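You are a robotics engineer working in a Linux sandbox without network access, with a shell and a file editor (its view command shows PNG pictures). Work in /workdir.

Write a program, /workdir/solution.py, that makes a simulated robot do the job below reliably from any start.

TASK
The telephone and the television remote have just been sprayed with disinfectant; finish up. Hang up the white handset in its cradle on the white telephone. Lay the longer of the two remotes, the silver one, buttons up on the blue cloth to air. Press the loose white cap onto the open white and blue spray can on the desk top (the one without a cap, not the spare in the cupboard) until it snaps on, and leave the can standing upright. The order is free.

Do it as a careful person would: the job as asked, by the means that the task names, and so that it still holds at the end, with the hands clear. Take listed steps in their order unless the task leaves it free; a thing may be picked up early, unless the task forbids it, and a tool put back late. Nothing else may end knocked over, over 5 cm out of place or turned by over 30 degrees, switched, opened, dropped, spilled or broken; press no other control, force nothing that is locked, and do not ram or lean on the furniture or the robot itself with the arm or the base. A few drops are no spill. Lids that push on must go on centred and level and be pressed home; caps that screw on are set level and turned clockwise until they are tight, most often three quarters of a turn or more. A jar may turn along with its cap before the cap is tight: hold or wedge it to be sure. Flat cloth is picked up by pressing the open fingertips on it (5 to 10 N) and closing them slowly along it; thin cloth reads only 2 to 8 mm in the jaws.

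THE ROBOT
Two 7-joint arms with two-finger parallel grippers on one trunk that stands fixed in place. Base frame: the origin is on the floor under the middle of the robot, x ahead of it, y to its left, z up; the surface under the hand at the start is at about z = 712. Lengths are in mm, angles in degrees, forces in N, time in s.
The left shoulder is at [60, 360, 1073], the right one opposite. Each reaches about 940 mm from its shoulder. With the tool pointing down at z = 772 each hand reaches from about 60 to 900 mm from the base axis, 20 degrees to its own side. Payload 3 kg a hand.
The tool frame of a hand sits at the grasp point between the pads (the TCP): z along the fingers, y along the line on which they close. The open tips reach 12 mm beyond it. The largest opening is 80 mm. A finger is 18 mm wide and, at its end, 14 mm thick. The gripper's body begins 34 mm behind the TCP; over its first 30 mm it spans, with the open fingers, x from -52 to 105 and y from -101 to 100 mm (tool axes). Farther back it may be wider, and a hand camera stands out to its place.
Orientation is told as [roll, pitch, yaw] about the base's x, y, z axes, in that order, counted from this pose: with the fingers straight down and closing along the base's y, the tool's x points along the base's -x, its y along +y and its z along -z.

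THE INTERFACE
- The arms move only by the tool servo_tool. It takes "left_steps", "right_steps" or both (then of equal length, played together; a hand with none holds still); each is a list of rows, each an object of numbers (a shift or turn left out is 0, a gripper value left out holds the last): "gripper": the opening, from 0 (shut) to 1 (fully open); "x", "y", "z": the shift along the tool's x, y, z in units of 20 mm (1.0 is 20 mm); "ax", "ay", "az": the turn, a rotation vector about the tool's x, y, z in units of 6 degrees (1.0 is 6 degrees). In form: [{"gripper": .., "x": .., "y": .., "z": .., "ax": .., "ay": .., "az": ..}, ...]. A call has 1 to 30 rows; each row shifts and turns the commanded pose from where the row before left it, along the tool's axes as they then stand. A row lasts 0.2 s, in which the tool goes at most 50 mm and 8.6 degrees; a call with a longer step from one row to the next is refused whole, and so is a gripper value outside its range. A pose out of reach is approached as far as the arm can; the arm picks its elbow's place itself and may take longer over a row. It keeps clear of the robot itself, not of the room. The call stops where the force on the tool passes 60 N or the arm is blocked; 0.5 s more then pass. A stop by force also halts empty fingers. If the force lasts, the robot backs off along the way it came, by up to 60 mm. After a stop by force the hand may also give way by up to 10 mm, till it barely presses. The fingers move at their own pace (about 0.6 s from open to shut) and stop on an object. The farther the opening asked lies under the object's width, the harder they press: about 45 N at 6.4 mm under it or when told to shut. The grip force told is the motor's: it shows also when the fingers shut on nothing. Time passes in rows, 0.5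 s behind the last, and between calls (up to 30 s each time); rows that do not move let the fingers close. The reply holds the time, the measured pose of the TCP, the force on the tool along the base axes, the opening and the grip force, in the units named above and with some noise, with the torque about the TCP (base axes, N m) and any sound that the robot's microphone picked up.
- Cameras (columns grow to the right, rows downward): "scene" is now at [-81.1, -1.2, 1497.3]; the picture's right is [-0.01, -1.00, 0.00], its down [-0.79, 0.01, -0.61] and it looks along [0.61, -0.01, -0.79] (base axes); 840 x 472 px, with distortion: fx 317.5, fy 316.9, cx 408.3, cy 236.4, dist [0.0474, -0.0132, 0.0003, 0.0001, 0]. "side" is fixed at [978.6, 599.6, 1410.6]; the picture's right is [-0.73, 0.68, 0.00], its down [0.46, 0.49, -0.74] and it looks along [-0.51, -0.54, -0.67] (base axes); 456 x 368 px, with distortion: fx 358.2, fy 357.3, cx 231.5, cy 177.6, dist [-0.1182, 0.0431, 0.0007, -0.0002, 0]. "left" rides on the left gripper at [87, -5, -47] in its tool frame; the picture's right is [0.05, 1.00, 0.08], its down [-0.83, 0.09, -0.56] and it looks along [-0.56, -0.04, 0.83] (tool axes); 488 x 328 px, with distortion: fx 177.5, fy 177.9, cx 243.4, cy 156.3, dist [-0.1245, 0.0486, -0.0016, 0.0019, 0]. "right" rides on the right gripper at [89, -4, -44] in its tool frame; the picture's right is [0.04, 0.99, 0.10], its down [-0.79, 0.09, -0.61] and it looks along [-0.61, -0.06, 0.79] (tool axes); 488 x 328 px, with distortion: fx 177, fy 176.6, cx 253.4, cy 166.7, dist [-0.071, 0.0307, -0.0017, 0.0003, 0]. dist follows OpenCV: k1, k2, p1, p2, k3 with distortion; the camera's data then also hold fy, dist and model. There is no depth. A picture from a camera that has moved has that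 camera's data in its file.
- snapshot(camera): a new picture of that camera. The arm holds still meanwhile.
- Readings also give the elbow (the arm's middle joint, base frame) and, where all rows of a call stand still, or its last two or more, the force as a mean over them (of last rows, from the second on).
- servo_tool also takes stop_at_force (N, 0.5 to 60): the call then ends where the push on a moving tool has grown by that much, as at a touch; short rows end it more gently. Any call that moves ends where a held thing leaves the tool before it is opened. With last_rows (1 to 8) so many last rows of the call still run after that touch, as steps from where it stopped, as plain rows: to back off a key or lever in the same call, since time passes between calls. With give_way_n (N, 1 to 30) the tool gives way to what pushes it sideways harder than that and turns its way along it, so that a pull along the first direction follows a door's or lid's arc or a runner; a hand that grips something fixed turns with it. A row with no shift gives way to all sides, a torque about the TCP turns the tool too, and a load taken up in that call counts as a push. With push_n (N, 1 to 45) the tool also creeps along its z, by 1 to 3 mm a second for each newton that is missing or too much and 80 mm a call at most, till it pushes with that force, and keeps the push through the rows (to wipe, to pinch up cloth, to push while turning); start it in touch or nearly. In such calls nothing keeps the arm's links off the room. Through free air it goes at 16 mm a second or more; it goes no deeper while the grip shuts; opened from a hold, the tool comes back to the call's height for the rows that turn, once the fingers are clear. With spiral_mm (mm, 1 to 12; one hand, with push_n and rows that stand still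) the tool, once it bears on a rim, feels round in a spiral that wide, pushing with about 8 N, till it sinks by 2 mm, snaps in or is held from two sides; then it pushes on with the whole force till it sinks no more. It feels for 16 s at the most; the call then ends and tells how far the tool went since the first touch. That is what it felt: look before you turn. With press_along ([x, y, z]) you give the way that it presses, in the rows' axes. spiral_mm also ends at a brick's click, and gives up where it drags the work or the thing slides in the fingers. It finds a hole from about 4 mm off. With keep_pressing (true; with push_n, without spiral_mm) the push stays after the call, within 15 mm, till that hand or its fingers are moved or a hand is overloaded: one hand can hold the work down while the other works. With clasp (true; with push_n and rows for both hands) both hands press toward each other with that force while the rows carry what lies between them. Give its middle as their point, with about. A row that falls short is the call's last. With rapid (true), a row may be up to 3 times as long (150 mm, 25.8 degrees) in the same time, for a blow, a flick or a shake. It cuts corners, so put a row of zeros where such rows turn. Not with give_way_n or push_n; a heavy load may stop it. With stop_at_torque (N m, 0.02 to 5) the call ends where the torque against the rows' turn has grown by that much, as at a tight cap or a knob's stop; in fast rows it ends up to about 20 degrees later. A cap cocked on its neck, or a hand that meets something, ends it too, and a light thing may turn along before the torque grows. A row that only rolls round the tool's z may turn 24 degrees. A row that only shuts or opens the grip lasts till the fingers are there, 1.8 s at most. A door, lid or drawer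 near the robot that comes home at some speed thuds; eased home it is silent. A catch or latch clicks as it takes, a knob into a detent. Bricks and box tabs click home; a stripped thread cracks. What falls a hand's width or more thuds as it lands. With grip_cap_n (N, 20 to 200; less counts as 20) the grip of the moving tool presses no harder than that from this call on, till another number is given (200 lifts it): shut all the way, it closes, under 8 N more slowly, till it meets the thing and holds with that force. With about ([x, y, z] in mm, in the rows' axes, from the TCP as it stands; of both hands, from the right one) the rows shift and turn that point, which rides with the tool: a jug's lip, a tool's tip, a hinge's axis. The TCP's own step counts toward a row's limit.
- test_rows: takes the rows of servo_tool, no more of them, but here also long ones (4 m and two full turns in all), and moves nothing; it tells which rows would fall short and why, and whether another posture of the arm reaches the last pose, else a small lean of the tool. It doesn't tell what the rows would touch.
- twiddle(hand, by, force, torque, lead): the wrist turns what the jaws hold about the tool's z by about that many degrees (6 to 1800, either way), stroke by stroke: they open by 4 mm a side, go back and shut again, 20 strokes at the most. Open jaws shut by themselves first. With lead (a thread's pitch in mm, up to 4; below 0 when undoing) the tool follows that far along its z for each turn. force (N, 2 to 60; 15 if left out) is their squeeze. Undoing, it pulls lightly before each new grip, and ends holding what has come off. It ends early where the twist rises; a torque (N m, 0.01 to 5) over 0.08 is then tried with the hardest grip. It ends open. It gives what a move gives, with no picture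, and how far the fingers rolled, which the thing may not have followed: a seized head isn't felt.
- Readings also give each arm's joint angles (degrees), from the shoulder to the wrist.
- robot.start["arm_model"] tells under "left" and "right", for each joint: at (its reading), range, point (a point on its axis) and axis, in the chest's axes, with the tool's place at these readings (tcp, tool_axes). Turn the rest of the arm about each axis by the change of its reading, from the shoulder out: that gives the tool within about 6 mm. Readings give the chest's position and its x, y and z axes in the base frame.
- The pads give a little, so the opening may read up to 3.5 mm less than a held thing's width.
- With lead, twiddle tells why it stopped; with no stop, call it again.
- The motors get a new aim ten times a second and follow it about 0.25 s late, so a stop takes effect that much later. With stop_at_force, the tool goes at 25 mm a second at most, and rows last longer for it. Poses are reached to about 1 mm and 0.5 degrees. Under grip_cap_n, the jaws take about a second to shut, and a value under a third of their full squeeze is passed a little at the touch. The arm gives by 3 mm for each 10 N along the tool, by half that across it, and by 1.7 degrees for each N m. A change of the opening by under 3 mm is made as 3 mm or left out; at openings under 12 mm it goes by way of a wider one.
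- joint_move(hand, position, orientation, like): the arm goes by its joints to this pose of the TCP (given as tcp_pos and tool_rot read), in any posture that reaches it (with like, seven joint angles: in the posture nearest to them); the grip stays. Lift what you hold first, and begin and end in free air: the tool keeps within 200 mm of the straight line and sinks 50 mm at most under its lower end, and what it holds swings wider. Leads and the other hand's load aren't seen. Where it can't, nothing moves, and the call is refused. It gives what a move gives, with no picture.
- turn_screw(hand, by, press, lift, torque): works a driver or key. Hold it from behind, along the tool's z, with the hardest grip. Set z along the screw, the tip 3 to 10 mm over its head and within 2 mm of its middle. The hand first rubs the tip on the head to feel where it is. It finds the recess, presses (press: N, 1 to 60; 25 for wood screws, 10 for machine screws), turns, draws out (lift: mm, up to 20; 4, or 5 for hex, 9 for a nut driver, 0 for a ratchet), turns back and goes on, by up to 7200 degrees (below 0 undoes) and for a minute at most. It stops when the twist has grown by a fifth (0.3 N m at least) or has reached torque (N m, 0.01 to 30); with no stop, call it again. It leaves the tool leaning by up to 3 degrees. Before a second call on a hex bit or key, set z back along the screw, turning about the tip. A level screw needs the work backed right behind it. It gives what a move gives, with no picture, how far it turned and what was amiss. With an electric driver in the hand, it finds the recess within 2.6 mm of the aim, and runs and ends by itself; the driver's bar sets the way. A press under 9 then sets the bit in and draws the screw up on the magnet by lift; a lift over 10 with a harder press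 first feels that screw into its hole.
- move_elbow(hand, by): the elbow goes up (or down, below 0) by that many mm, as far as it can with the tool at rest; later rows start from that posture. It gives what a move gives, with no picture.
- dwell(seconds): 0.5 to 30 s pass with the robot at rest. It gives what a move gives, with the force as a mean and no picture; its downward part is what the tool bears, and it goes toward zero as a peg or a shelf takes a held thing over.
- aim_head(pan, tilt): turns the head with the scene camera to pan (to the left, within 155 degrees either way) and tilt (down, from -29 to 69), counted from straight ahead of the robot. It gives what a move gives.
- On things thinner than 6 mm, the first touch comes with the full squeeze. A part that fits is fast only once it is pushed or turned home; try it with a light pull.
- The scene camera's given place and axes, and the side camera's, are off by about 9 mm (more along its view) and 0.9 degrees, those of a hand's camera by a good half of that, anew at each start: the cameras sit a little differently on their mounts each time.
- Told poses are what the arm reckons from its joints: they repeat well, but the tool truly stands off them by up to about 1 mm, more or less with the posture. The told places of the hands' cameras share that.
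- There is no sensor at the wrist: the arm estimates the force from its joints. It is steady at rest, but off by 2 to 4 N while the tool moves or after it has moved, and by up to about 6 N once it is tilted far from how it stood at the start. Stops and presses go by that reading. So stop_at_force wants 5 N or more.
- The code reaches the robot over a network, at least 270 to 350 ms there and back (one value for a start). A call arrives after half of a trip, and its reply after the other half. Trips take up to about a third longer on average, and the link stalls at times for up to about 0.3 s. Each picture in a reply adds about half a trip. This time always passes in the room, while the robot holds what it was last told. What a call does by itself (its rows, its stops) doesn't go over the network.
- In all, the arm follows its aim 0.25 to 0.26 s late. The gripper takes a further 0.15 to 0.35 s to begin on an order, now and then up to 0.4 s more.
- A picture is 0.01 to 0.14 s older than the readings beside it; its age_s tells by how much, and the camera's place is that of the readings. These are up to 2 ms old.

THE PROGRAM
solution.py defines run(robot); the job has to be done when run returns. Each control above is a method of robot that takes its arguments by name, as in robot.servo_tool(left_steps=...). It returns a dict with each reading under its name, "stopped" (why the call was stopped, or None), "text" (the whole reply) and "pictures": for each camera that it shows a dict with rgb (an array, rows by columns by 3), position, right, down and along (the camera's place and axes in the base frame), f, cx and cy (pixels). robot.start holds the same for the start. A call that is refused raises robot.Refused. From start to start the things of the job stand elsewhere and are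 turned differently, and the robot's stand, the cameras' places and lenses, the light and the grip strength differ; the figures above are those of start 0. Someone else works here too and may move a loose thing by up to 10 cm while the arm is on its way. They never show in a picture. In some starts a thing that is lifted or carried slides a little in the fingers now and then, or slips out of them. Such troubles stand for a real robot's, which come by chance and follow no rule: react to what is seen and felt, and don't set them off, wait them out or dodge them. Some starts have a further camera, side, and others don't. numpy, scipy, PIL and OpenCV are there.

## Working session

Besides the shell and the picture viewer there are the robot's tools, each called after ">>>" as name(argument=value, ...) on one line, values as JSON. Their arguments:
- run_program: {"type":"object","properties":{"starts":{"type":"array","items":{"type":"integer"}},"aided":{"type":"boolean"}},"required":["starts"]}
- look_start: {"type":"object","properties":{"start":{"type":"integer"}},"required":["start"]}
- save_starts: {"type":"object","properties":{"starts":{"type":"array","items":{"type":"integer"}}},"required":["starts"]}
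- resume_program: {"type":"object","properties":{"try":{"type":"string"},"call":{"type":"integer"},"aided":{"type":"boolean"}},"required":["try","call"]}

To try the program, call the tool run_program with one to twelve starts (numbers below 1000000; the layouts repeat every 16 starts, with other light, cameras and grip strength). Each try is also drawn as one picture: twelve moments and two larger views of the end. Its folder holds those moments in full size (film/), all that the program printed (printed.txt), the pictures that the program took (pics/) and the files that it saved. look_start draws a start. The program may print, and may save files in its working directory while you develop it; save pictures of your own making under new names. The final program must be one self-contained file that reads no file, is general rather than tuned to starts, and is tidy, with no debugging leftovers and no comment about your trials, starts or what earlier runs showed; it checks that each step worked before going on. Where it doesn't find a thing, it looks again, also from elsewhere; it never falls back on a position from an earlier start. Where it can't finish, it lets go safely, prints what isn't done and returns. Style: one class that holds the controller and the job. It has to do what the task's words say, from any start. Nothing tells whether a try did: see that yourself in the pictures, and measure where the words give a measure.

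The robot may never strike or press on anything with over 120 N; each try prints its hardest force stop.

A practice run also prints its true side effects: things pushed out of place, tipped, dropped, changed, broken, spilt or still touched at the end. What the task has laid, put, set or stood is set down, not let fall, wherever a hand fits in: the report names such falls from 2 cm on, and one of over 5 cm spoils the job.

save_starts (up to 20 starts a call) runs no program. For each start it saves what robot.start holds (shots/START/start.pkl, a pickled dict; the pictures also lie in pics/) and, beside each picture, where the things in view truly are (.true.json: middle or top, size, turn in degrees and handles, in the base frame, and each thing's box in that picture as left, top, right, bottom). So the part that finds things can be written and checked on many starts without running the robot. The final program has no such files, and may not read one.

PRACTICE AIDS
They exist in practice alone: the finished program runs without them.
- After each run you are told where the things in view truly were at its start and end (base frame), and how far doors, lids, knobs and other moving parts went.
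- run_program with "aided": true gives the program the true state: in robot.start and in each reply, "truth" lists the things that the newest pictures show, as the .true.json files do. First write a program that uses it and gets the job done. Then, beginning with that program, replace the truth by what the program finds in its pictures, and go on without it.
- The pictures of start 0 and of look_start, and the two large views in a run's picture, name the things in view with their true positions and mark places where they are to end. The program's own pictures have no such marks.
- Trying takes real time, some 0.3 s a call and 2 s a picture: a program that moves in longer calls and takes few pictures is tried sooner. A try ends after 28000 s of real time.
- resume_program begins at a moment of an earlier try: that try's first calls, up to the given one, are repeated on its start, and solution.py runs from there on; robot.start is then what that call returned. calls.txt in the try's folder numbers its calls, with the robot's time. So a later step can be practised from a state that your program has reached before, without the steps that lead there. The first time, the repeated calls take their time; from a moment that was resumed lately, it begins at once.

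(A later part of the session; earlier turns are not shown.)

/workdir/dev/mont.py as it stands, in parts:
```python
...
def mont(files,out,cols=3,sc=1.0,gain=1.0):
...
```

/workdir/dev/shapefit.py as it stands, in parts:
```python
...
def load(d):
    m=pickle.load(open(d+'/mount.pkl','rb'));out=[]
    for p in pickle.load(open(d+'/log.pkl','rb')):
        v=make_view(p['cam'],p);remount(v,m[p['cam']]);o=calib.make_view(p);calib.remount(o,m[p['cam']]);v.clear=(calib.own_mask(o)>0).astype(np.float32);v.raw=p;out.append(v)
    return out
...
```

View /workdir/dev/v.png

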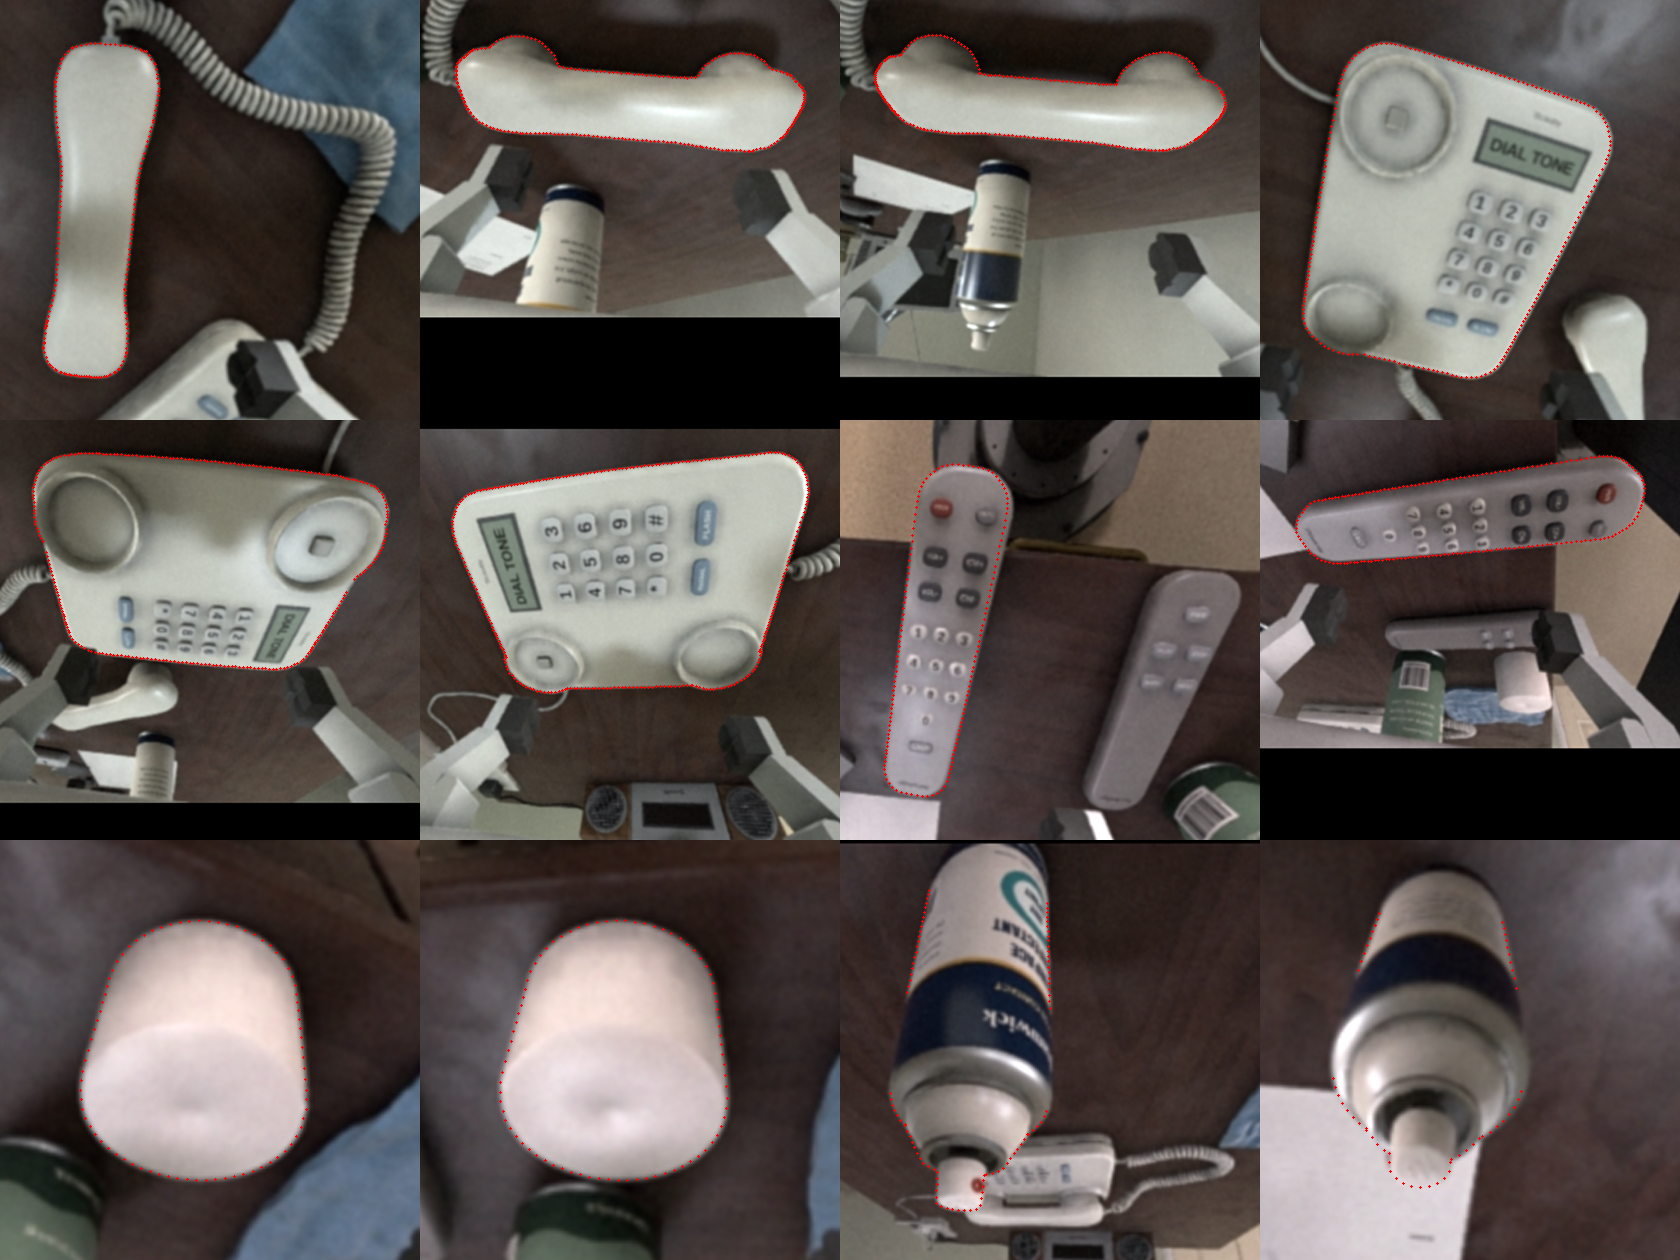

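```bash
cd /workdir && cat dev/p1.py && ls runs | tail -40
```

```text
"""Hang up the handset, lay the long remote on the cloth and snap the cap onto the spray can.

The robot surveys the desk with its head and both hand cameras, works out from these pictures how
the cameras truly sit, and finds each thing by fitting its outline. Lengths are in mm, angles in
degrees, forces in N; places are in the base frame unless said otherwise.
"""
from itertools import product
from types import SimpleNamespace as Record

import cv2
import numpy as np
from scipy.ndimage import gaussian_filter1d, maximum_filter
from scipy.optimize import least_squares
from scipy.spatial.transform import Rotation

UP = np.array([0.0, 0.0, 1.0])
TOOL_DOWN = np.diag([-1.0, 1.0, -1.0])
SIDE = {"left": 1, "right": -1}
OTHER = {"left": "right", "right": "left"}
FULL_OPENING = 80.0
OFF_PICTURE = -99.0


# ---------------------------------------------------------------- geometry

def unit(vectors):
    return vectors / np.maximum(np.linalg.norm(vectors, axis=-1, keepdims=True), 1e-9)


def wrap(angle, period=360.0):
    return (angle + period / 2) % period - period / 2


def turn(vector):
    """The rotation matrix of a rotation vector."""
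    return cv2.Rodrigues(np.radians(np.asarray(vector, float)))[0]


def turn_of(matrix):
    return Rotation.from_matrix(matrix).as_rotvec(degrees=True)


def heading(vector):
    return float(np.degrees(np.arctan2(vector[1], vector[0])))


def changed(record, **fields):
    return Record(**{**vars(record), **fields})


def placed(thing, points):
    """Points of a thing's model, in the base frame."""
    return thing.pos + thing.scale * np.asarray(points, float) @ thing.axes.T


def grid(middle, half, step, z):
    """A level grid of points, with x along its rows and y along its columns."""
    xs, ys = (np.arange(middle[i] - half[i], middle[i] + half[i] + 1e-6, step) for i in (0, 1))
    x, y = np.meshgrid(xs, ys, indexing="ij")
    return np.stack([x, y, np.full(x.shape, float(z))], -1)


# ---------------------------------------------------------------- shapes
# A shape is a list of convex parts. Its origin is under its middle, its x along its length.
# The sizes are nominal: the scale of the workplace is measured.

def slab(half_x, half_y, corner, levels, at=(0, 0)):
    """A block with round corners; levels are (z, inset)."""
    angles = np.radians(np.add.outer(np.arange(4) * 90, np.linspace(0, 90, 9)).ravel())
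    rim = np.c_[np.cos(angles), np.sin(angles)]
    centres = np.repeat([[1, 1], [-1, 1], [-1, -1], [1, -1]], 9, 0) * [half_x - corner, half_y - corner]
    return np.vstack([np.c_[centres + rim * (corner - inset) + at, np.full(36, z)] for z, inset in levels])


def lathe(levels, at=(0, 0)):
    """A round body; levels are (z, radius)."""
    return slab(0, 0, 0, [(z, -radius) for z, radius in levels], at)


def bar(sections):
    """The pieces of a rounded bar; sections are (x, half width, lowest z, highest z)."""
    angles = np.radians(np.arange(0, 360, 15))
    y, z = (np.sign(c) * abs(c) ** 0.7 for c in (np.cos(angles), np.sin(angles)))
    rings = [np.c_[np.full(24, x), y * half, (low + high) / 2 + z * (high - low) / 2]
             for x, half, low, high in sections]
    return [np.vstack(pair) for pair in zip(rings, rings[1:])]


#SHAPES

# ---------------------------------------------------------------- pictures

def make_view(camera, picture):
    axes = Rotation.from_matrix(np.column_stack([picture[k] for k in ("right", "down", "along")])).as_matrix()
    pos = np.array(picture["position"], float)
    rgb = cv2.GaussianBlur(np.asarray(picture["rgb"], np.float32), (0, 0), 0.6)
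    return Record(camera=camera, rgb=rgb, grey=rgb.mean(2), told_pos=pos, told_axes=axes, pos=pos, axes=axes,
                  focal=np.array([picture["f"], picture.get("fy", picture["f"])], float),
                  centre=np.array([picture["cx"], picture["cy"]], float),
                  dist=np.array(picture.get("dist", np.zeros(5)), float),
                  clear=np.ones(rgb.shape[:2], np.float32))


def remount(view, offset):
    """Correct a view's pose by a shift and a turn in the camera's own axes."""
    view.pos = view.told_pos + view.told_axes @ offset[:3]
    view.axes = view.told_axes @ turn(offset[3:])


def project(view, points):
    local = (points - view.pos) @ view.axes
    depth = np.maximum(local[..., 2], 1e-3)
    x, y = np.clip(local[..., 0] / depth, -3, 3), np.clip(local[..., 1] / depth, -3, 3)
    k1, k2, p1, p2, k3 = view.dist
    r = x * x + y * y
    gain = 1 + r * (k1 + r * (k2 + r * k3))
    pixels = np.stack([x * gain + 2 * p1 * x * y + p2 * (r + 2 * x * x),
                       y * gain + p1 * (r + 2 * y * y) + 2 * p2 * x * y], -1) * view.focal + view.centre
    pixels[(depth < 4) | (r > 5) | (1 + 3 * k1 * r + 5 * k2 * r * r < 0.1)] = OFF_PICTURE
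    return pixels


def read(image, pixels):
    """An image's values at pixel positions; 0 outside it."""
    where = np.asarray(pixels, np.float32)
    flat = where.ndim == 2
    values = cv2.remap(image, where[None] if flat else where, None, cv2.INTER_LINEAR,
                       borderMode=cv2.BORDER_CONSTANT, borderValue=0)
    return values[0] if flat else values


def blank(view, points, mask=None):
    """Mark the picture as blocked where the hull of these points lies."""
    pixels = project(view, points)
    pixels = pixels[pixels[:, 0] != OFF_PICTURE]
    if len(pixels) > 2:
        cv2.fillConvexPoly(view.clear if mask is None else mask, cv2.convexHull(pixels.astype(np.int32)), 0.0)


def match_patches(views, plane, half=9, reach=30):
    """Pairs of sights of one spot: the two views' numbers and the spot in each camera's axes."""
    step = plane[1, 0, 0] - plane[0, 0, 0]
    maps = []
    for view in views:
        pixels = project(view, plane)
        usable = (read(view.clear, pixels) > 0.99) & (unit(view.pos - plane)[..., 2] > 0.45)
        usable = cv2.erode(usable.astype(np.uint8), np.ones((2 * half + 3,) * 2, np.uint8), borderValue=0)
        maps.append((read(np.log(view.grey + 20), pixels), usable))
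    pairs = []
    for i, (image, usable) in enumerate(maps):
        corners = cv2.goodFeaturesToTrack(image, 150, 0.02, 10, mask=usable, blockSize=9)
        corners = [] if corners is None else corners.reshape(-1, 2).astype(int)
        for (col, row), j in product(corners, range(len(maps))):
            if j == i or not maps[j][1][row, col]:
                continue
            top, left = max(row - half - reach, 0), max(col - half - reach, 0)
            fit = cv2.matchTemplate(maps[j][0][top:row + half + reach + 1, left:col + half + reach + 1],
                                    image[row - half:row + half + 1, col - half:col + half + 1],
                                    cv2.TM_CCOEFF_NORMED)
            _, best, _, (c, r) = cv2.minMaxLoc(fit)
            near = fit[max(r - 1, 0):r + 2, max(c - 1, 0):c + 2].astype(float)
            fit[max(r - 3, 0):r + 4, max(c - 3, 0):c + 4] = 0
            r, c = top + r + half, left + c + half
            if best < 0.85 or near.size < 9 or 1 - fit.max() < 1.8 * (1 - best) or not maps[j][1][r, c]:
                continue
            cross = (near[2, 2] + near[0, 0] - near[0, 2] - near[2, 0]) / 4
            bend = np.array([[near[:, 1] @ [1, -2, 1], cross], [cross, near[1] @ [1, -2, 1]]])
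            if np.linalg.det(bend) > 1e-6:
                shift = np.linalg.solve(bend, [near[0, 1] - near[2, 1], near[1, 0] - near[1, 2]]) * step / 2
                pairs.append([i, j, *((plane[row, col] - views[i].pos) @ views[i].axes),
                              *((plane[r, c] + [*shift, 0] - views[j].pos) @ views[j].axes)])
    return np.array(pairs).reshape(-1, 8)


def solve_mounts(views, pairs):
    """The correction of each camera's mount that makes the paired sight lines meet."""
    first, second = pairs[:, :2].astype(int).T
    focal = np.array([view.focal[0] for view in views])
    noise = 0.25 * np.hypot(pairs[:, 4] / focal[first], pairs[:, 7] / focal[second])
    cameras = sorted({view.camera for view in views})
    likely = np.concatenate([np.array([4, 4, 8, 0.35, 0.35, 0.35]) * (1 if c in SIDE else 1.8) for c in cameras])

    def misses(offsets):
        for view in views:
            remount(view, offsets.reshape(-1, 6)[cameras.index(view.camera)])
        pos, axes = np.array([view.pos for view in views]), np.array([view.axes for view in views])
        a = np.einsum("nij,nj->ni", axes[first], pairs[:, 2:5])
        b = np.einsum("nij,nj->ni", axes[second], pairs[:, 5:])
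        across = unit(np.cross(pos[second] - pos[first], a + b))
        return np.r_[((a - b) * across).sum(1) / noise, offsets / likely]

    offsets = np.zeros(len(likely))
    for tolerance in (8, 3, 1):
        offsets = least_squares(misses, offsets, loss="cauchy", f_scale=tolerance, x_scale=likely).x
    return dict(zip(cameras, offsets.reshape(-1, 6)))


# ---------------------------------------------------------------- outlines

def outline(view, thing, spacing=3.0):
    """Model points on a thing's outline in a view, with their pixels and outward normals."""
    hulls, points, tangents, beyond = [], [], [], []
    for part in SHAPES[thing.kind]:
        local = (placed(thing, part) - view.pos) @ view.axes
        ahead = local[:, 2] > 4
        if ahead.sum() < 3:
            continue
        flat = local[ahead, :2] / local[ahead, 2:] * view.focal[0]
        order = cv2.convexHull(flat.astype(np.float32), returnPoints=False).ravel()
        corners, solid = flat[order], part[ahead][order]
        sides, solid_sides = np.roll(corners, -1, 0) - corners, np.roll(solid, -1, 0) - solid
        normals = unit(sides[:, ::-1] * [1, -1])
        lengths = np.linalg.norm(sides, axis=1)
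        run = np.r_[0, np.cumsum(np.minimum(lengths, 300))]
        along = np.interp(np.arange(spacing / 2, run[-1], spacing), run, np.arange(len(run)))
        side, share = along.astype(int), (along % 1)[:, None]
        hulls.append((normals[lengths > 0.01], (normals * corners).sum(1)[lengths > 0.01]))
        points.append(solid[side] + share * solid_sides[side])
        tangents.append(unit(solid_sides[side]))
        beyond.append(corners[side] + share * sides[side] + 0.3 * normals[side])
    if not hulls:
        return np.zeros((0, 3)), np.zeros((0, 2)), np.zeros((0, 2))
    points, tangents, beyond = np.vstack(points), np.vstack(tangents), np.vstack(beyond)
    keep = ~np.any([(beyond @ normals.T < limits).all(1) for normals, limits in hulls], 0)
    for low, high in DARK_BANDS.get(thing.kind, ()):
        keep &= (points[:, 2] < low) | (points[:, 2] > high)
    pixels = project(view, placed(thing, points[keep]))
    sides = project(view, placed(thing, points[keep] + 0.1 * tangents[keep])) - pixels
    return points[keep], pixels, unit(sides[:, ::-1] * [1, -1])


def find_edges(view, thing, search):
    """Where light turns to dark across the visible outline, within search mm of it."""
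    points, pixels, normals = outline(view, thing)
    if not len(points):
        return None
    seen = (read(view.clear, pixels + 2 * normals) > 0.99) & (read(view.clear, pixels - 2 * normals) > 0.99)
    if seen.sum() < 8:
        return None
    points, pixels, normals = points[seen], pixels[seen], normals[seen]
    per_mm = view.focal[0] / np.linalg.norm(placed(thing, points) - view.pos, axis=1)
    span = np.clip(search * per_mm, 2.0, 40.0)[:, None]
    steps = np.arange(-np.ceil(span.max()) - 3, np.ceil(span.max()) + 3.1, 0.5)
    across = pixels[:, None] + steps[None, :, None] * normals[:, None]
    aside = (normals[:, ::-1] * [1, -1])[:, None]
    profile = np.mean([read(view.grey, across + k * aside) for k in (-1, 0, 1)], 0)
    usable = gaussian_filter1d(np.min([read(view.clear, across + k * aside) for k in (-1, 1)], 0), 1.5) > 0.99
    fall = -2 * gaussian_filter1d(profile, 1.0, order=1)
    contrast = fall / (profile + 10) * usable
    peak = (fall >= np.roll(fall, 1, 1)) & (fall > np.roll(fall, -1, 1)) & (abs(steps) <= span)
    merit = np.where(peak, contrast, 0) * (1 - 0.6 * (steps / span) ** 2)
    row, best = np.arange(len(points)), np.clip(merit.argmax(1), 1, len(steps) - 2)
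    before, at, after = (fall[row, best + k] for k in (-1, 0, 1))
    gap = steps[best] + 0.25 * (before - after) / np.minimum(before - 2 * at + after, -1e-6)
    weight = np.clip((contrast[row, best] - 0.03) / 0.12, 0, 1) * peak[row, best]
    return Record(points=points, pixels=pixels, normals=normals, gap=gap * (weight > 0), weight=weight,
                  noise=np.hypot(0.4, 0.35 * per_mm))


def nudged(thing, move):
    """A thing shifted (3 numbers), turned (3) and grown (1)."""
    return changed(thing, pos=thing.pos + move[:3], axes=turn(move[3:6]) @ thing.axes,
                   scale=thing.scale * (1 + move[6]))


def fit_outline(views, thing, freedoms, searches=(12, 8, 5, 3, 2, 2)):
    """Fit a thing to the edges in the views. Each freedom is a move of a size to be expected.

    The result's support is the share of its visible outline that lies on an edge.
    """
    freedoms = np.asarray(freedoms, float)
    total = np.zeros(len(freedoms))
    for search in searches:
        slopes, gaps, weights, tolerances = [], [], [], []
        trials = [nudged(thing, 0.01 * move) for move in freedoms]
        for view in views:
            edges = find_edges(view, thing, search)
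            if edges is None:
                continue
            slope = np.array([((project(view, placed(trial, edges.points)) - edges.pixels) * edges.normals).sum(1)
                              for trial in trials]).T
            slopes.append(100 * slope / edges.noise[:, None])
            gaps.append(edges.gap / edges.noise)
            weights.append(edges.weight * (abs(slope) < 20).all(1))
        if not gaps:
            return changed(thing, support=0.0, seen=0)
        slope, gap, weight = np.vstack(slopes), np.concatenate(gaps), np.concatenate(weights)
        step = np.zeros(len(freedoms))
        for tolerance in np.geomspace(search, max(1.2, search / 4), 5):
            trust = 0.3 * weight / (1 + ((gap - slope @ step) / tolerance) ** 2) ** 2
            step = np.linalg.solve(slope.T @ (slope * trust[:, None]) + np.eye(len(step)),
                                   slope.T @ (trust * gap) - total)
        total += step
        thing = nudged(thing, step @ freedoms)
    return changed(thing, support=float(np.mean(weight * (abs(gap - slope @ step) < 2))), seen=len(gap))
002_start0
004_start0
005_start0
006_start0
007_start10
007_start16
007_start26
007_start32
007_start42
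007_start48
008_start1
008_start11
008_start12
008_start14
008_start15
008_start2
008_start3
008_start4
008_start5
008_start6
008_start8
008_start9
```

```bash
cd /workdir && cat dev/lib.py && cat solution.py && cat dev/calib.py && cat dev/truth.py dev/mont.py
```

```text
import numpy as np, pickle, os, time, sys, cv2
from scipy.spatial.transform import Rotation as Rot
np.set_printoptions(suppress=True,precision=2,linewidth=200)
DOWN=np.diag([-1.,1.,-1.])
def rot(rpy): return Rot.from_euler('xyz',rpy,degrees=True).as_matrix()@DOWN
class C:
    def __init__(s,robot):
        s.r=robot; s.now=robot.start; s.log=[]; s.T={}; s.up(robot.start)
    def up(s,r):
        for t in r.get('truth',[]): s.T[t['name']]=t
        if 't' in r: s.now=r
        return r
    def pose(s,h): return np.array(s.now[h+'_tcp_pos'],float),rot(s.now[h+'_tool_rot'])
    def rows(s,h,p1,R1,step=40,ang=8):
        p0,R0=s.pose(h); p1=np.array(p1,float)
        rv=Rot.from_matrix(R0.T@R1).as_rotvec()
        n=int(max(1,np.ceil(np.linalg.norm(p1-p0)/step),np.ceil(np.degrees(np.linalg.norm(rv))/ang)))
        out=[];R=R0
        for i in range(n):
            d=R.T@(p1-p0)/n/20; a=np.degrees(rv)/n/6
            out.append(dict(x=d[0],y=d[1],z=d[2],ax=a[0],ay=a[1],az=a[2])); R=R@Rot.from_rotvec(rv/n).as_matrix()
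        return out
    def extra(s):
        known=('stopped','text','t','truth','pictures','chest','head','arm_model')
        return {k:v for k,v in s.now.items() if not (k in known or k.startswith(('left_','right_','chest','head')) or 'joints allow' in k or k.startswith('stopped'))}
    def show(s,h,tag=''):
        n=s.now
        print(tag,n['t'],h,n[h+'_tcp_pos'],n[h+'_tool_rot'],'F',n[h+'_force'],'w',n[h+'_gripper_width'],n[h+'_finger_force'],(n['stopped'] or '')[:75],s.extra() or '')
    def move(s,h,p,R,step=40,ang=8,tag='',**k):
        rows=s.rows(h,p,R,step,ang)
        for i in range(0,len(rows),30):
            s.up(s.r.servo_tool(**{h+'_steps':rows[i:i+30]},**k))
            if s.now['stopped']: break
        s.show(h,tag)
    def servo(s,h,rows,tag='',**k):
        s.up(s.r.servo_tool(**{h+'_steps':rows},**k)); s.show(h,tag)
    def grip(s,h,g,**k): s.servo(h,[dict(gripper=g)],'grip',**k)
    def snap(s,c):
        r=s.up(s.r.snapshot(camera=c)); p=dict(r['pictures'][c]); p['cam']=c
        p['now']={k:v for k,v in s.now.items() if k not in('pictures','truth')}; p['truth']=dict(s.T)
        s.log.append(p); return p
    def save(s): pickle.dump(s.log,open('log.pkl','wb'))
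    def tp(s,n):
        t=s.T[n]; return np.array(t.get('centre',t.get('top')),float)
import sys; sys.path.insert(0,'/workdir/dev')
from lib import *
CAP,CAN,HS,CR,RM,CL='white spray cap','disinfectant spray can','telephone handset','telephone cradle','television remote','blue screen cloth'
def run(robot):
    c=C(robot)
    sys.stdout=open('out.txt','w')
    def view(h,p,rpy,tag='survey'):
        c.move(h,p,rot(rpy),step=35,ang=8); c.up(robot.dwell(seconds=0.5)); c.snap(h)['tag']=tag
    try:
        desk=c.T[HS]['foot_top_z'][0]; cl=c.tp(CL)
        park=lambda h,s: c.move(h,[330,s*600,1150],rot([0,0,0]))
        park('left',1);park('right',-1)
        c.up(robot.aim_head(pan=float(np.degrees(np.arctan2(cl[1]-150,cl[0]+200))),tilt=47)); c.up(robot.dwell(seconds=0.5)); c.snap('scene')['tag']='survey'
        mid=np.array([600+(cl[0]-450)*0.4,(cl[1]-150)*0.7,desk+280])
        for h,s in (('left',1),('right',-1)):
            for x,y,yaw,pitch in [(-80,260,0,10),(90,220,-90,25),(70,20,-175,35),(-120,20,-60,0)]:
                view(h,mid+[x,s*y,0],[0,pitch,s*yaw])
            for n in ((HS,CR) if h=='left' else (CAN,CAP,RM)):
                if n not in c.T: p=cl+[-50,-140,0]
                else: p=c.tp(n)
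                d=p[:2]-[60,s*360]; r=np.linalg.norm(d); yaw=np.degrees(np.arctan2(d[1],d[0]))
                q=np.array([60,s*360])+d/r*min(r,770)
                view(h,[q[0],q[1],desk+245],[0,0,yaw],n)
            park(h,s)
        c.save()
        robot.aim_head(pan=150,tilt=-29); robot.snapshot(camera='scene')
    finally: c.save(); sys.stdout.flush()
import numpy as np, cv2, pickle, sys, glob, time
from types import SimpleNamespace as NS
from scipy.spatial.transform import Rotation as Rot
from scipy.optimize import least_squares
np.set_printoptions(suppress=True,precision=2,linewidth=200)
DOWN=np.diag([-1.,1.,-1.])
def rot(rpy): return Rot.from_euler('xyz',rpy,degrees=True).as_matrix()@DOWN
def make_view(p):
    v=NS(cam=p['cam'],rgb=p['rgb'],told_pos=np.array(p['position'],float),
         told_axes=Rot.from_matrix(np.column_stack([p['right'],p['down'],p['along']])).as_matrix(),
         f=np.array([p['f'],p['fy']]),c=np.array([p['cx'],p['cy']]),dist=np.array(p['dist'],float),raw=p)
    v.pos,v.axes=v.told_pos,v.told_axes
    return v
def remount(v,d):
    v.pos=v.told_pos+v.told_axes@d[:3]; v.axes=v.told_axes@Rot.from_rotvec(d[3:6],degrees=True).as_matrix()
def project(v,P):
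    q=(P-v.pos)@v.axes; z=np.maximum(q[...,2],1e-3)
    x=np.clip(q[...,0]/z,-3,3);y=np.clip(q[...,1]/z,-3,3)
    k1,k2,p1,p2,k3=v.dist; r=x*x+y*y; g=1+r*(k1+r*(k2+r*k3))
    uv=np.stack([x*g+2*p1*x*y+p2*(r+2*x*x),y*g+p1*(r+2*y*y)+2*p2*x*y],-1)*v.f+v.c
    uv[(q[...,2]<5)|(1+3*k1*r+5*k2*r*r<0.1)|(r>5)]=-99
    return uv
def local_rays(v,uv):
    K=np.array([[v.f[0],0,v.c[0]],[0,v.f[1],v.c[1]],[0,0,1]])
    n=cv2.undistortPointsIter(np.asarray(uv,float).reshape(-1,1,2),K,v.dist,None,None,(3,40,1e-6)).reshape(-1,2)
    d=np.c_[n,np.ones(len(n))]; return d/np.linalg.norm(d,axis=1,keepdims=True)
def grid(c,half,res,z):
    xs=np.arange(c[0]+half[0],c[0]-half[0],-res);ys=np.arange(c[1]+half[1],c[1]-half[1],-res)
    X,Y=np.meshgrid(xs,ys,indexing='ij'); return np.stack([X,Y,np.full_like(X,z)],-1)
def sample(v,img,P,border=0):
    uv=project(v,P).astype(np.float32)
    return cv2.remap(img,uv[...,0],uv[...,1],cv2.INTER_LINEAR,borderMode=cv2.BORDER_CONSTANT,borderValue=border)
def own_mask(v):
    m=np.full(v.rgb.shape[:2],255,np.uint8)
    if v.cam=='scene': return m
    n=v.raw['now'];p=np.array(n[v.cam+'_tcp_pos']);R=rot(n[v.cam+'_tool_rot']);w=n[v.cam+'_gripper_width']/2
    parts=[[(x,s*y,z) for x in(-16,16) for y,z in((w-7,18),(w+22,18),(w-7,-40),(w+45,-40))] for s in(1,-1)]+[[(x,y,z) for x in(-30,30) for y in np.linspace(-110,110,9) for z in(-30,-50)]]
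    for q in parts:
        uv=project(v,np.array(q)@R.T+p);uv=uv[uv[:,0]!=-99]
        cv2.fillConvexPoly(m,cv2.convexHull(uv.astype(np.int32)),0)
    return m
def load(d): return [make_view(p) for p in pickle.load(open(d+'/log.pkl','rb'))]
def calibrate(V,centre,z,res=1.5,half=9,reach=30,verbose=False):
    G=grid(centre,(400.,600.),res,z)
    tops=[]
    for v in V:
        g=np.log(cv2.GaussianBlur(v.rgb.astype(np.float32).mean(2),(0,0),0.6)+20)
        ok=cv2.erode((sample(v,own_mask(v),G)>250).astype(np.uint8),np.ones((2*half+3,2*half+3),np.uint8),borderValue=0)
        d=G-v.pos; dist=np.linalg.norm(d,axis=-1)
        ok[-d[...,2]/dist<0.5]=0
        tops.append((sample(v,g,G),ok))
    M=[]
    for i,(a,oka) in enumerate(tops):
        pts=cv2.goodFeaturesToTrack(a,150,0.02,10,mask=oka,blockSize=9)
        if pts is None: continue
        for c,r in pts.reshape(-1,2).astype(int):
            patch=a[r-half:r+half+1,c-half:c+half+1]
            for j,(b,okb) in enumerate(tops):
                if j<=i or not okb[r,c]: continue
                r0,c0=max(r-half-reach,0),max(c-half-reach,0)
                s=cv2.matchTemplate(b[r0:r+half+reach+1,c0:c+half+reach+1],patch,cv2.TM_CCOEFF_NORMED)
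                _,best,_,(x,y)=cv2.minMaxLoc(s)
                if best<0.85 or not(0<x<s.shape[1]-1 and 0<y<s.shape[0]-1) or not okb[r0+y+half,c0+x+half]: continue
                n=s[y-1:y+2,x-1:x+2].astype(float)
                gr=np.array([n[2,1]-n[0,1],n[1,2]-n[1,0]])/2;hxy=(n[2,2]+n[0,0]-n[0,2]-n[2,0])/4
                H=np.array([[n[2,1]+n[0,1]-2*n[1,1],hxy],[hxy,n[1,2]+n[1,0]-2*n[1,1]]])
                s[max(y-3,0):y+4,max(x-3,0):x+4]=0
                if 1-s.max()<1.8*(1-best) or np.linalg.det(H)<1e-6: continue
                o=-np.linalg.solve(H,gr)
                Q=G[r0+y+half,c0+x+half]-[o[0]*res,o[1]*res,0]
                M.append((i,j,*((G[r,c]-V[i].pos)@V[i].axes),*((Q-V[j].pos)@V[j].axes)))
    M=np.array(M);I,J=M[:,0].astype(int),M[:,1].astype(int);A,B=M[:,2:5],M[:,5:8]
    F=np.array([v.f[0] for v in V])
    sig=0.25*np.hypot(A[:,2]/F[I],B[:,2]/F[J])
    cams=sorted({v.cam for v in V})
    def gaps(x):
        for v in V: remount(v,x[6*cams.index(v.cam):][:6])
        P=np.array([v.pos for v in V]);R=np.array([v.axes for v in V])
        a=np.einsum('nij,nj->ni',R[I],A);b=np.einsum('nij,nj->ni',R[J],B)
        n=np.cross(P[J]-P[I],a+b);n/=np.linalg.norm(n,axis=1,keepdims=True)
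        return ((a-b)*n).sum(1)/sig
    prior=np.concatenate([np.array([4,4,8,.35,.35,.35])*(1.8 if c=='scene' else 1) for c in cams])
    x=np.zeros(6*len(cams))
    for sc in (8,3,1):
        r=least_squares(lambda x:np.r_[gaps(x),x/prior],x,loss='cauchy',f_scale=sc,x_scale=prior);x=r.x
    e=gaps(x)
    sd=np.sqrt(np.diag(np.linalg.inv(r.jac.T@r.jac)))
    if verbose: print(len(M),'inl',(abs(e)<2).mean().round(2),'med',np.median(abs(e)).round(2),x.reshape(-1,6).round(1).tolist(),'sd',sd[:6])
    return dict(zip(cams,x.reshape(-1,6)))
if __name__=='__main__':
    for d in sorted(glob.glob('/workdir/runs/008*')):
        V=load(d);T=V[-1].raw['truth'];cl=T['blue screen cloth']['centre']
        S=[v for v in V if v.raw['tag']=='survey']
        t=time.time();print(d[-7:],end=' ')
        m=calibrate(S,(cl[0]+200,cl[1]-130),cl[2]+15,verbose=True)
        for v in V: remount(v,m[v.cam])
        m2=calibrate(V,(cl[0]+200,cl[1]-130),cl[2]+15,reach=20)
        print('     all views diff',(m2['left']-m['left']),(m2['right']-m['right']),round(time.time()-t,1))
        pickle.dump(m2,open(d+'/mount.pkl','wb'))
import json,glob,pickle,sys
import numpy as np
def truth(s):
    T={}
    for f in sorted(glob.glob(f'/workdir/shots/{s}/pics/*.true.json')):
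        for t in json.load(open(f))['things']:
            T.setdefault(t['name'],t)
    return T
if __name__=='__main__':
    names=set()
    for s in range(16):
        T=truth(s); names|=set(T)
        d=pickle.load(open(f'/workdir/shots/{s}/start.pkl','rb'))
        print('==',s,d['left_tcp_pos'],d['right_tcp_pos'],d['head pan, tilt'],d['chest position'],list(d['pictures']))
        for n,t in T.items():
            if 'remote' in n and 'button' in n: continue
            if 'key' in n: continue
            print('   ',n,{k:v for k,v in t.items() if k in('centre','top','size','yaw','tilt','foot_top_z')})
    print(names)
import cv2,sys,numpy as np
def mont(files,out,cols=3,sc=1.0,gain=1.0):
    ims=[cv2.imread(f) if isinstance(f,str) else f for f in files]
    ims=[cv2.resize(i,None,fx=sc,fy=sc,interpolation=cv2.INTER_CUBIC if sc>1 else cv2.INTER_AREA) for i in ims]
    h=max(i.shape[0] for i in ims);w=max(i.shape[1] for i in ims)
    rows=(len(ims)+cols-1)//cols
    M=np.zeros((rows*h,cols*w,3),np.uint8)
    for k,i in enumerate(ims):
        M[k//cols*h:k//cols*h+i.shape[0],k%cols*w:k%cols*w+i.shape[1]]=np.clip(i*float(gain),0,255)
    cv2.imwrite(out,M)
if __name__=='__main__':
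    mont(sys.argv[4:],'/workdir/dev/v.png',int(sys.argv[1]),float(sys.argv[2]),float(sys.argv[3]))
```

View /workdir/start0/pics/000_scene.png

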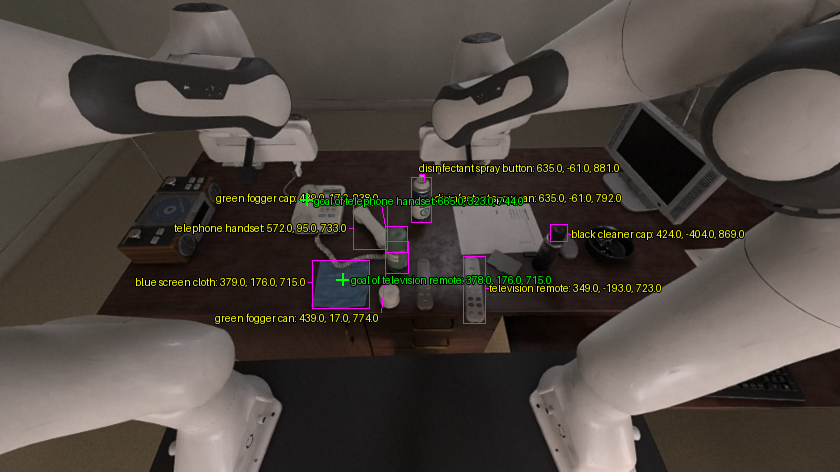

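```bash
cd /workdir && cat dev/shapefit.py | head -60 && python3 -c "
import sys; sys.path.insert(0,'dev')
import pickle,glob,cv2,numpy as np
from mont import mont
ims=[]
for s in (1,2,3,4,5,6,8,9,11,12,14,15):
    L=pickle.load(open(f'runs/008_start{s}/log.pkl','rb'))
    im=L[0]['rgb'][:,:,::-1].copy(); im=np.clip(im*(75/im.mean()),0,255).astype(np.uint8); cv2.putText(im,str(s),(130,60),0,1.2,(0,255,255),2); ims.append(im[20:420,100:740])
mont(ims,'dev/v.png',3,0.9)
"
```

```text
import sys,pickle,numpy as np,cv2
import p1
from p1 import *
import calib
from mont import mont
np.set_printoptions(suppress=True,precision=2,linewidth=200)
p1.SHAPES={};p1.DARK_BANDS={'can':[(-1,14),(92,135)]}
def load(d):
    m=pickle.load(open(d+'/mount.pkl','rb'));out=[]
    for p in pickle.load(open(d+'/log.pkl','rb')):
        v=make_view(p['cam'],p);remount(v,m[p['cam']]);o=calib.make_view(p);calib.remount(o,m[p['cam']]);v.clear=(calib.own_mask(o)>0).astype(np.float32);v.raw=p;out.append(v)
    return out
def handset(q):
    xs=[0,30,45,60,75,86,92,q[0]];half=list(zip(xs,q[1:9],q[9:17],q[17:25]))
    sec=[(-x,*r) for x,*r in half[:0:-1]]+half
    return bar(sec)+[lathe([(0,q[25]),(5,q[26]),(22,q[27])],(s*q[28],0)) for s in(1,-1)]
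def phone(q): return [slab(q[0],q[1],q[2],[(q[3],q[4]),(q[5],0),(32,q[6])])]+[lathe([(32,q[7]),(40,q[7])],(q[8]+s*68,q[9])) for s in(1,-1)]
def remote(q): return [slab(q[0],q[1],q[2],[(2,q[3]),(8,q[4]),(18,0),(22,q[5])])]
def cap(q): return [lathe([(0,q[0]),(q[1]-3,q[2]),(q[1],q[3])])]
def can(q): return [lathe([(0,q[0]),(132,q[0]),(139,q[1])]),lathe([(139,q[2]),(146,q[3]),(153,q[4]),(159,q[5])]),lathe([(159,q[6]),(q[7],q[8])])]
def draw(v,t,pad=25,size=420):
    e=find_edges(v,t,3);_,px,_=outline(v,t);px=px[px[:,0]>-90]
    lo=px.min(0)-pad;hi=px.max(0)+pad;s=size/(hi-lo).max()
    im=cv2.warpAffine(np.clip(v.rgb[...,::-1]*1.5,0,255).astype(np.uint8),np.array([[s,0,-lo[0]*s],[0,s,-lo[1]*s]]),(size,size),flags=cv2.INTER_CUBIC)
    for p in px: cv2.circle(im,tuple(((p-lo)*s).round().astype(int)),1,(0,0,255),-1)
    return im
if __name__=='__main__':
    V=load('/workdir/runs/006_start0');ims=[]
    for kind,fn,q,pos,yaw,idx in [
     ('handset',handset,[95.5, 19.5,19.5,21.5,24.5,25.5,24,19,10, 23,23,21,18,16,16,18,22, 42,42,42,41,39,36,32,28, 21,23,23,68],(572.3,95),35,[5,6,7,9,4,8,2,3]),
     ('phone',phone,[101,78,23,4,1,28,2,32,1,43.5],(663,279.6),-1,[10,11,13,12,1,2,3,4,8]),
     ('remote',remote,[101,24,20,3,0.5,1.5],(349,-193),175,[33,34,32,35]),
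     ('cap',cap,[27,43.5,26.5,25],(326,40),0,[37,38,36,39]),
     ('can',can,[30.5,28.5,24,22,15,15,7.5,176,7],(635,-61),0,[26,29,31,30,25,28,24])]:
        q=np.array(q,float);q0=q.copy();t=Record(kind=kind,pos=np.array([*pos,712.]),axes=turn([0,0,yaw]),scale=1.)
        F=np.diag([2,2,.5,0,0,2,0])[[0,1,2,5]]
        for it in range(12):
            p1.SHAPES[kind]=fn(q);t=fit_outline([V[i] for i in idx],t,F,(3,));t.pos[2]=712
            A=[];b=[];w=[]
            E=[(V[i],find_edges(V[i],t,3 if it<6 else 2)) for i in idx];E=[(v,e) for v,e in E if e is not None]
            def dist(v,e):
                _,px,n=outline(v,t,1.0);k=np.linalg.norm(e.pixels[:,None]-px[None],axis=2).argmin(1)
                return ((px[k]-e.pixels)*n[k]).sum(1)/e.noise
            base=np.concatenate([dist(v,e) for v,e in E])
            for k in range(len(q)):
                qq=q.copy();qq[k]+=0.5;p1.SHAPES[kind]=fn(qq);A.append(np.clip((np.concatenate([dist(v,e) for v,e in E])-base)/0.5,-4,4))
            A=np.array(A).T;b=np.concatenate([e.gap/e.noise for v,e in E]);w=np.concatenate([e.weight for v,e in E])/(1+(b/2)**2)**2
            q=q+np.linalg.solve(A.T@(A*w[:,None])+np.eye(len(q))*6,A.T@(w*b)-1*(q-q0))
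        p1.SHAPES[kind]=fn(q);t=fit_outline([V[i] for i in idx],t,F,(3,2))
        print(kind,q.round(1).tolist(),t.pos,heading(t.axes[:,0]),t.support)
        ims+=[draw(V[i],t) for i in idx[:3 if kind in('handset','phone') else 2]]
    mont(ims,'/workdir/dev/v.png',4)
```

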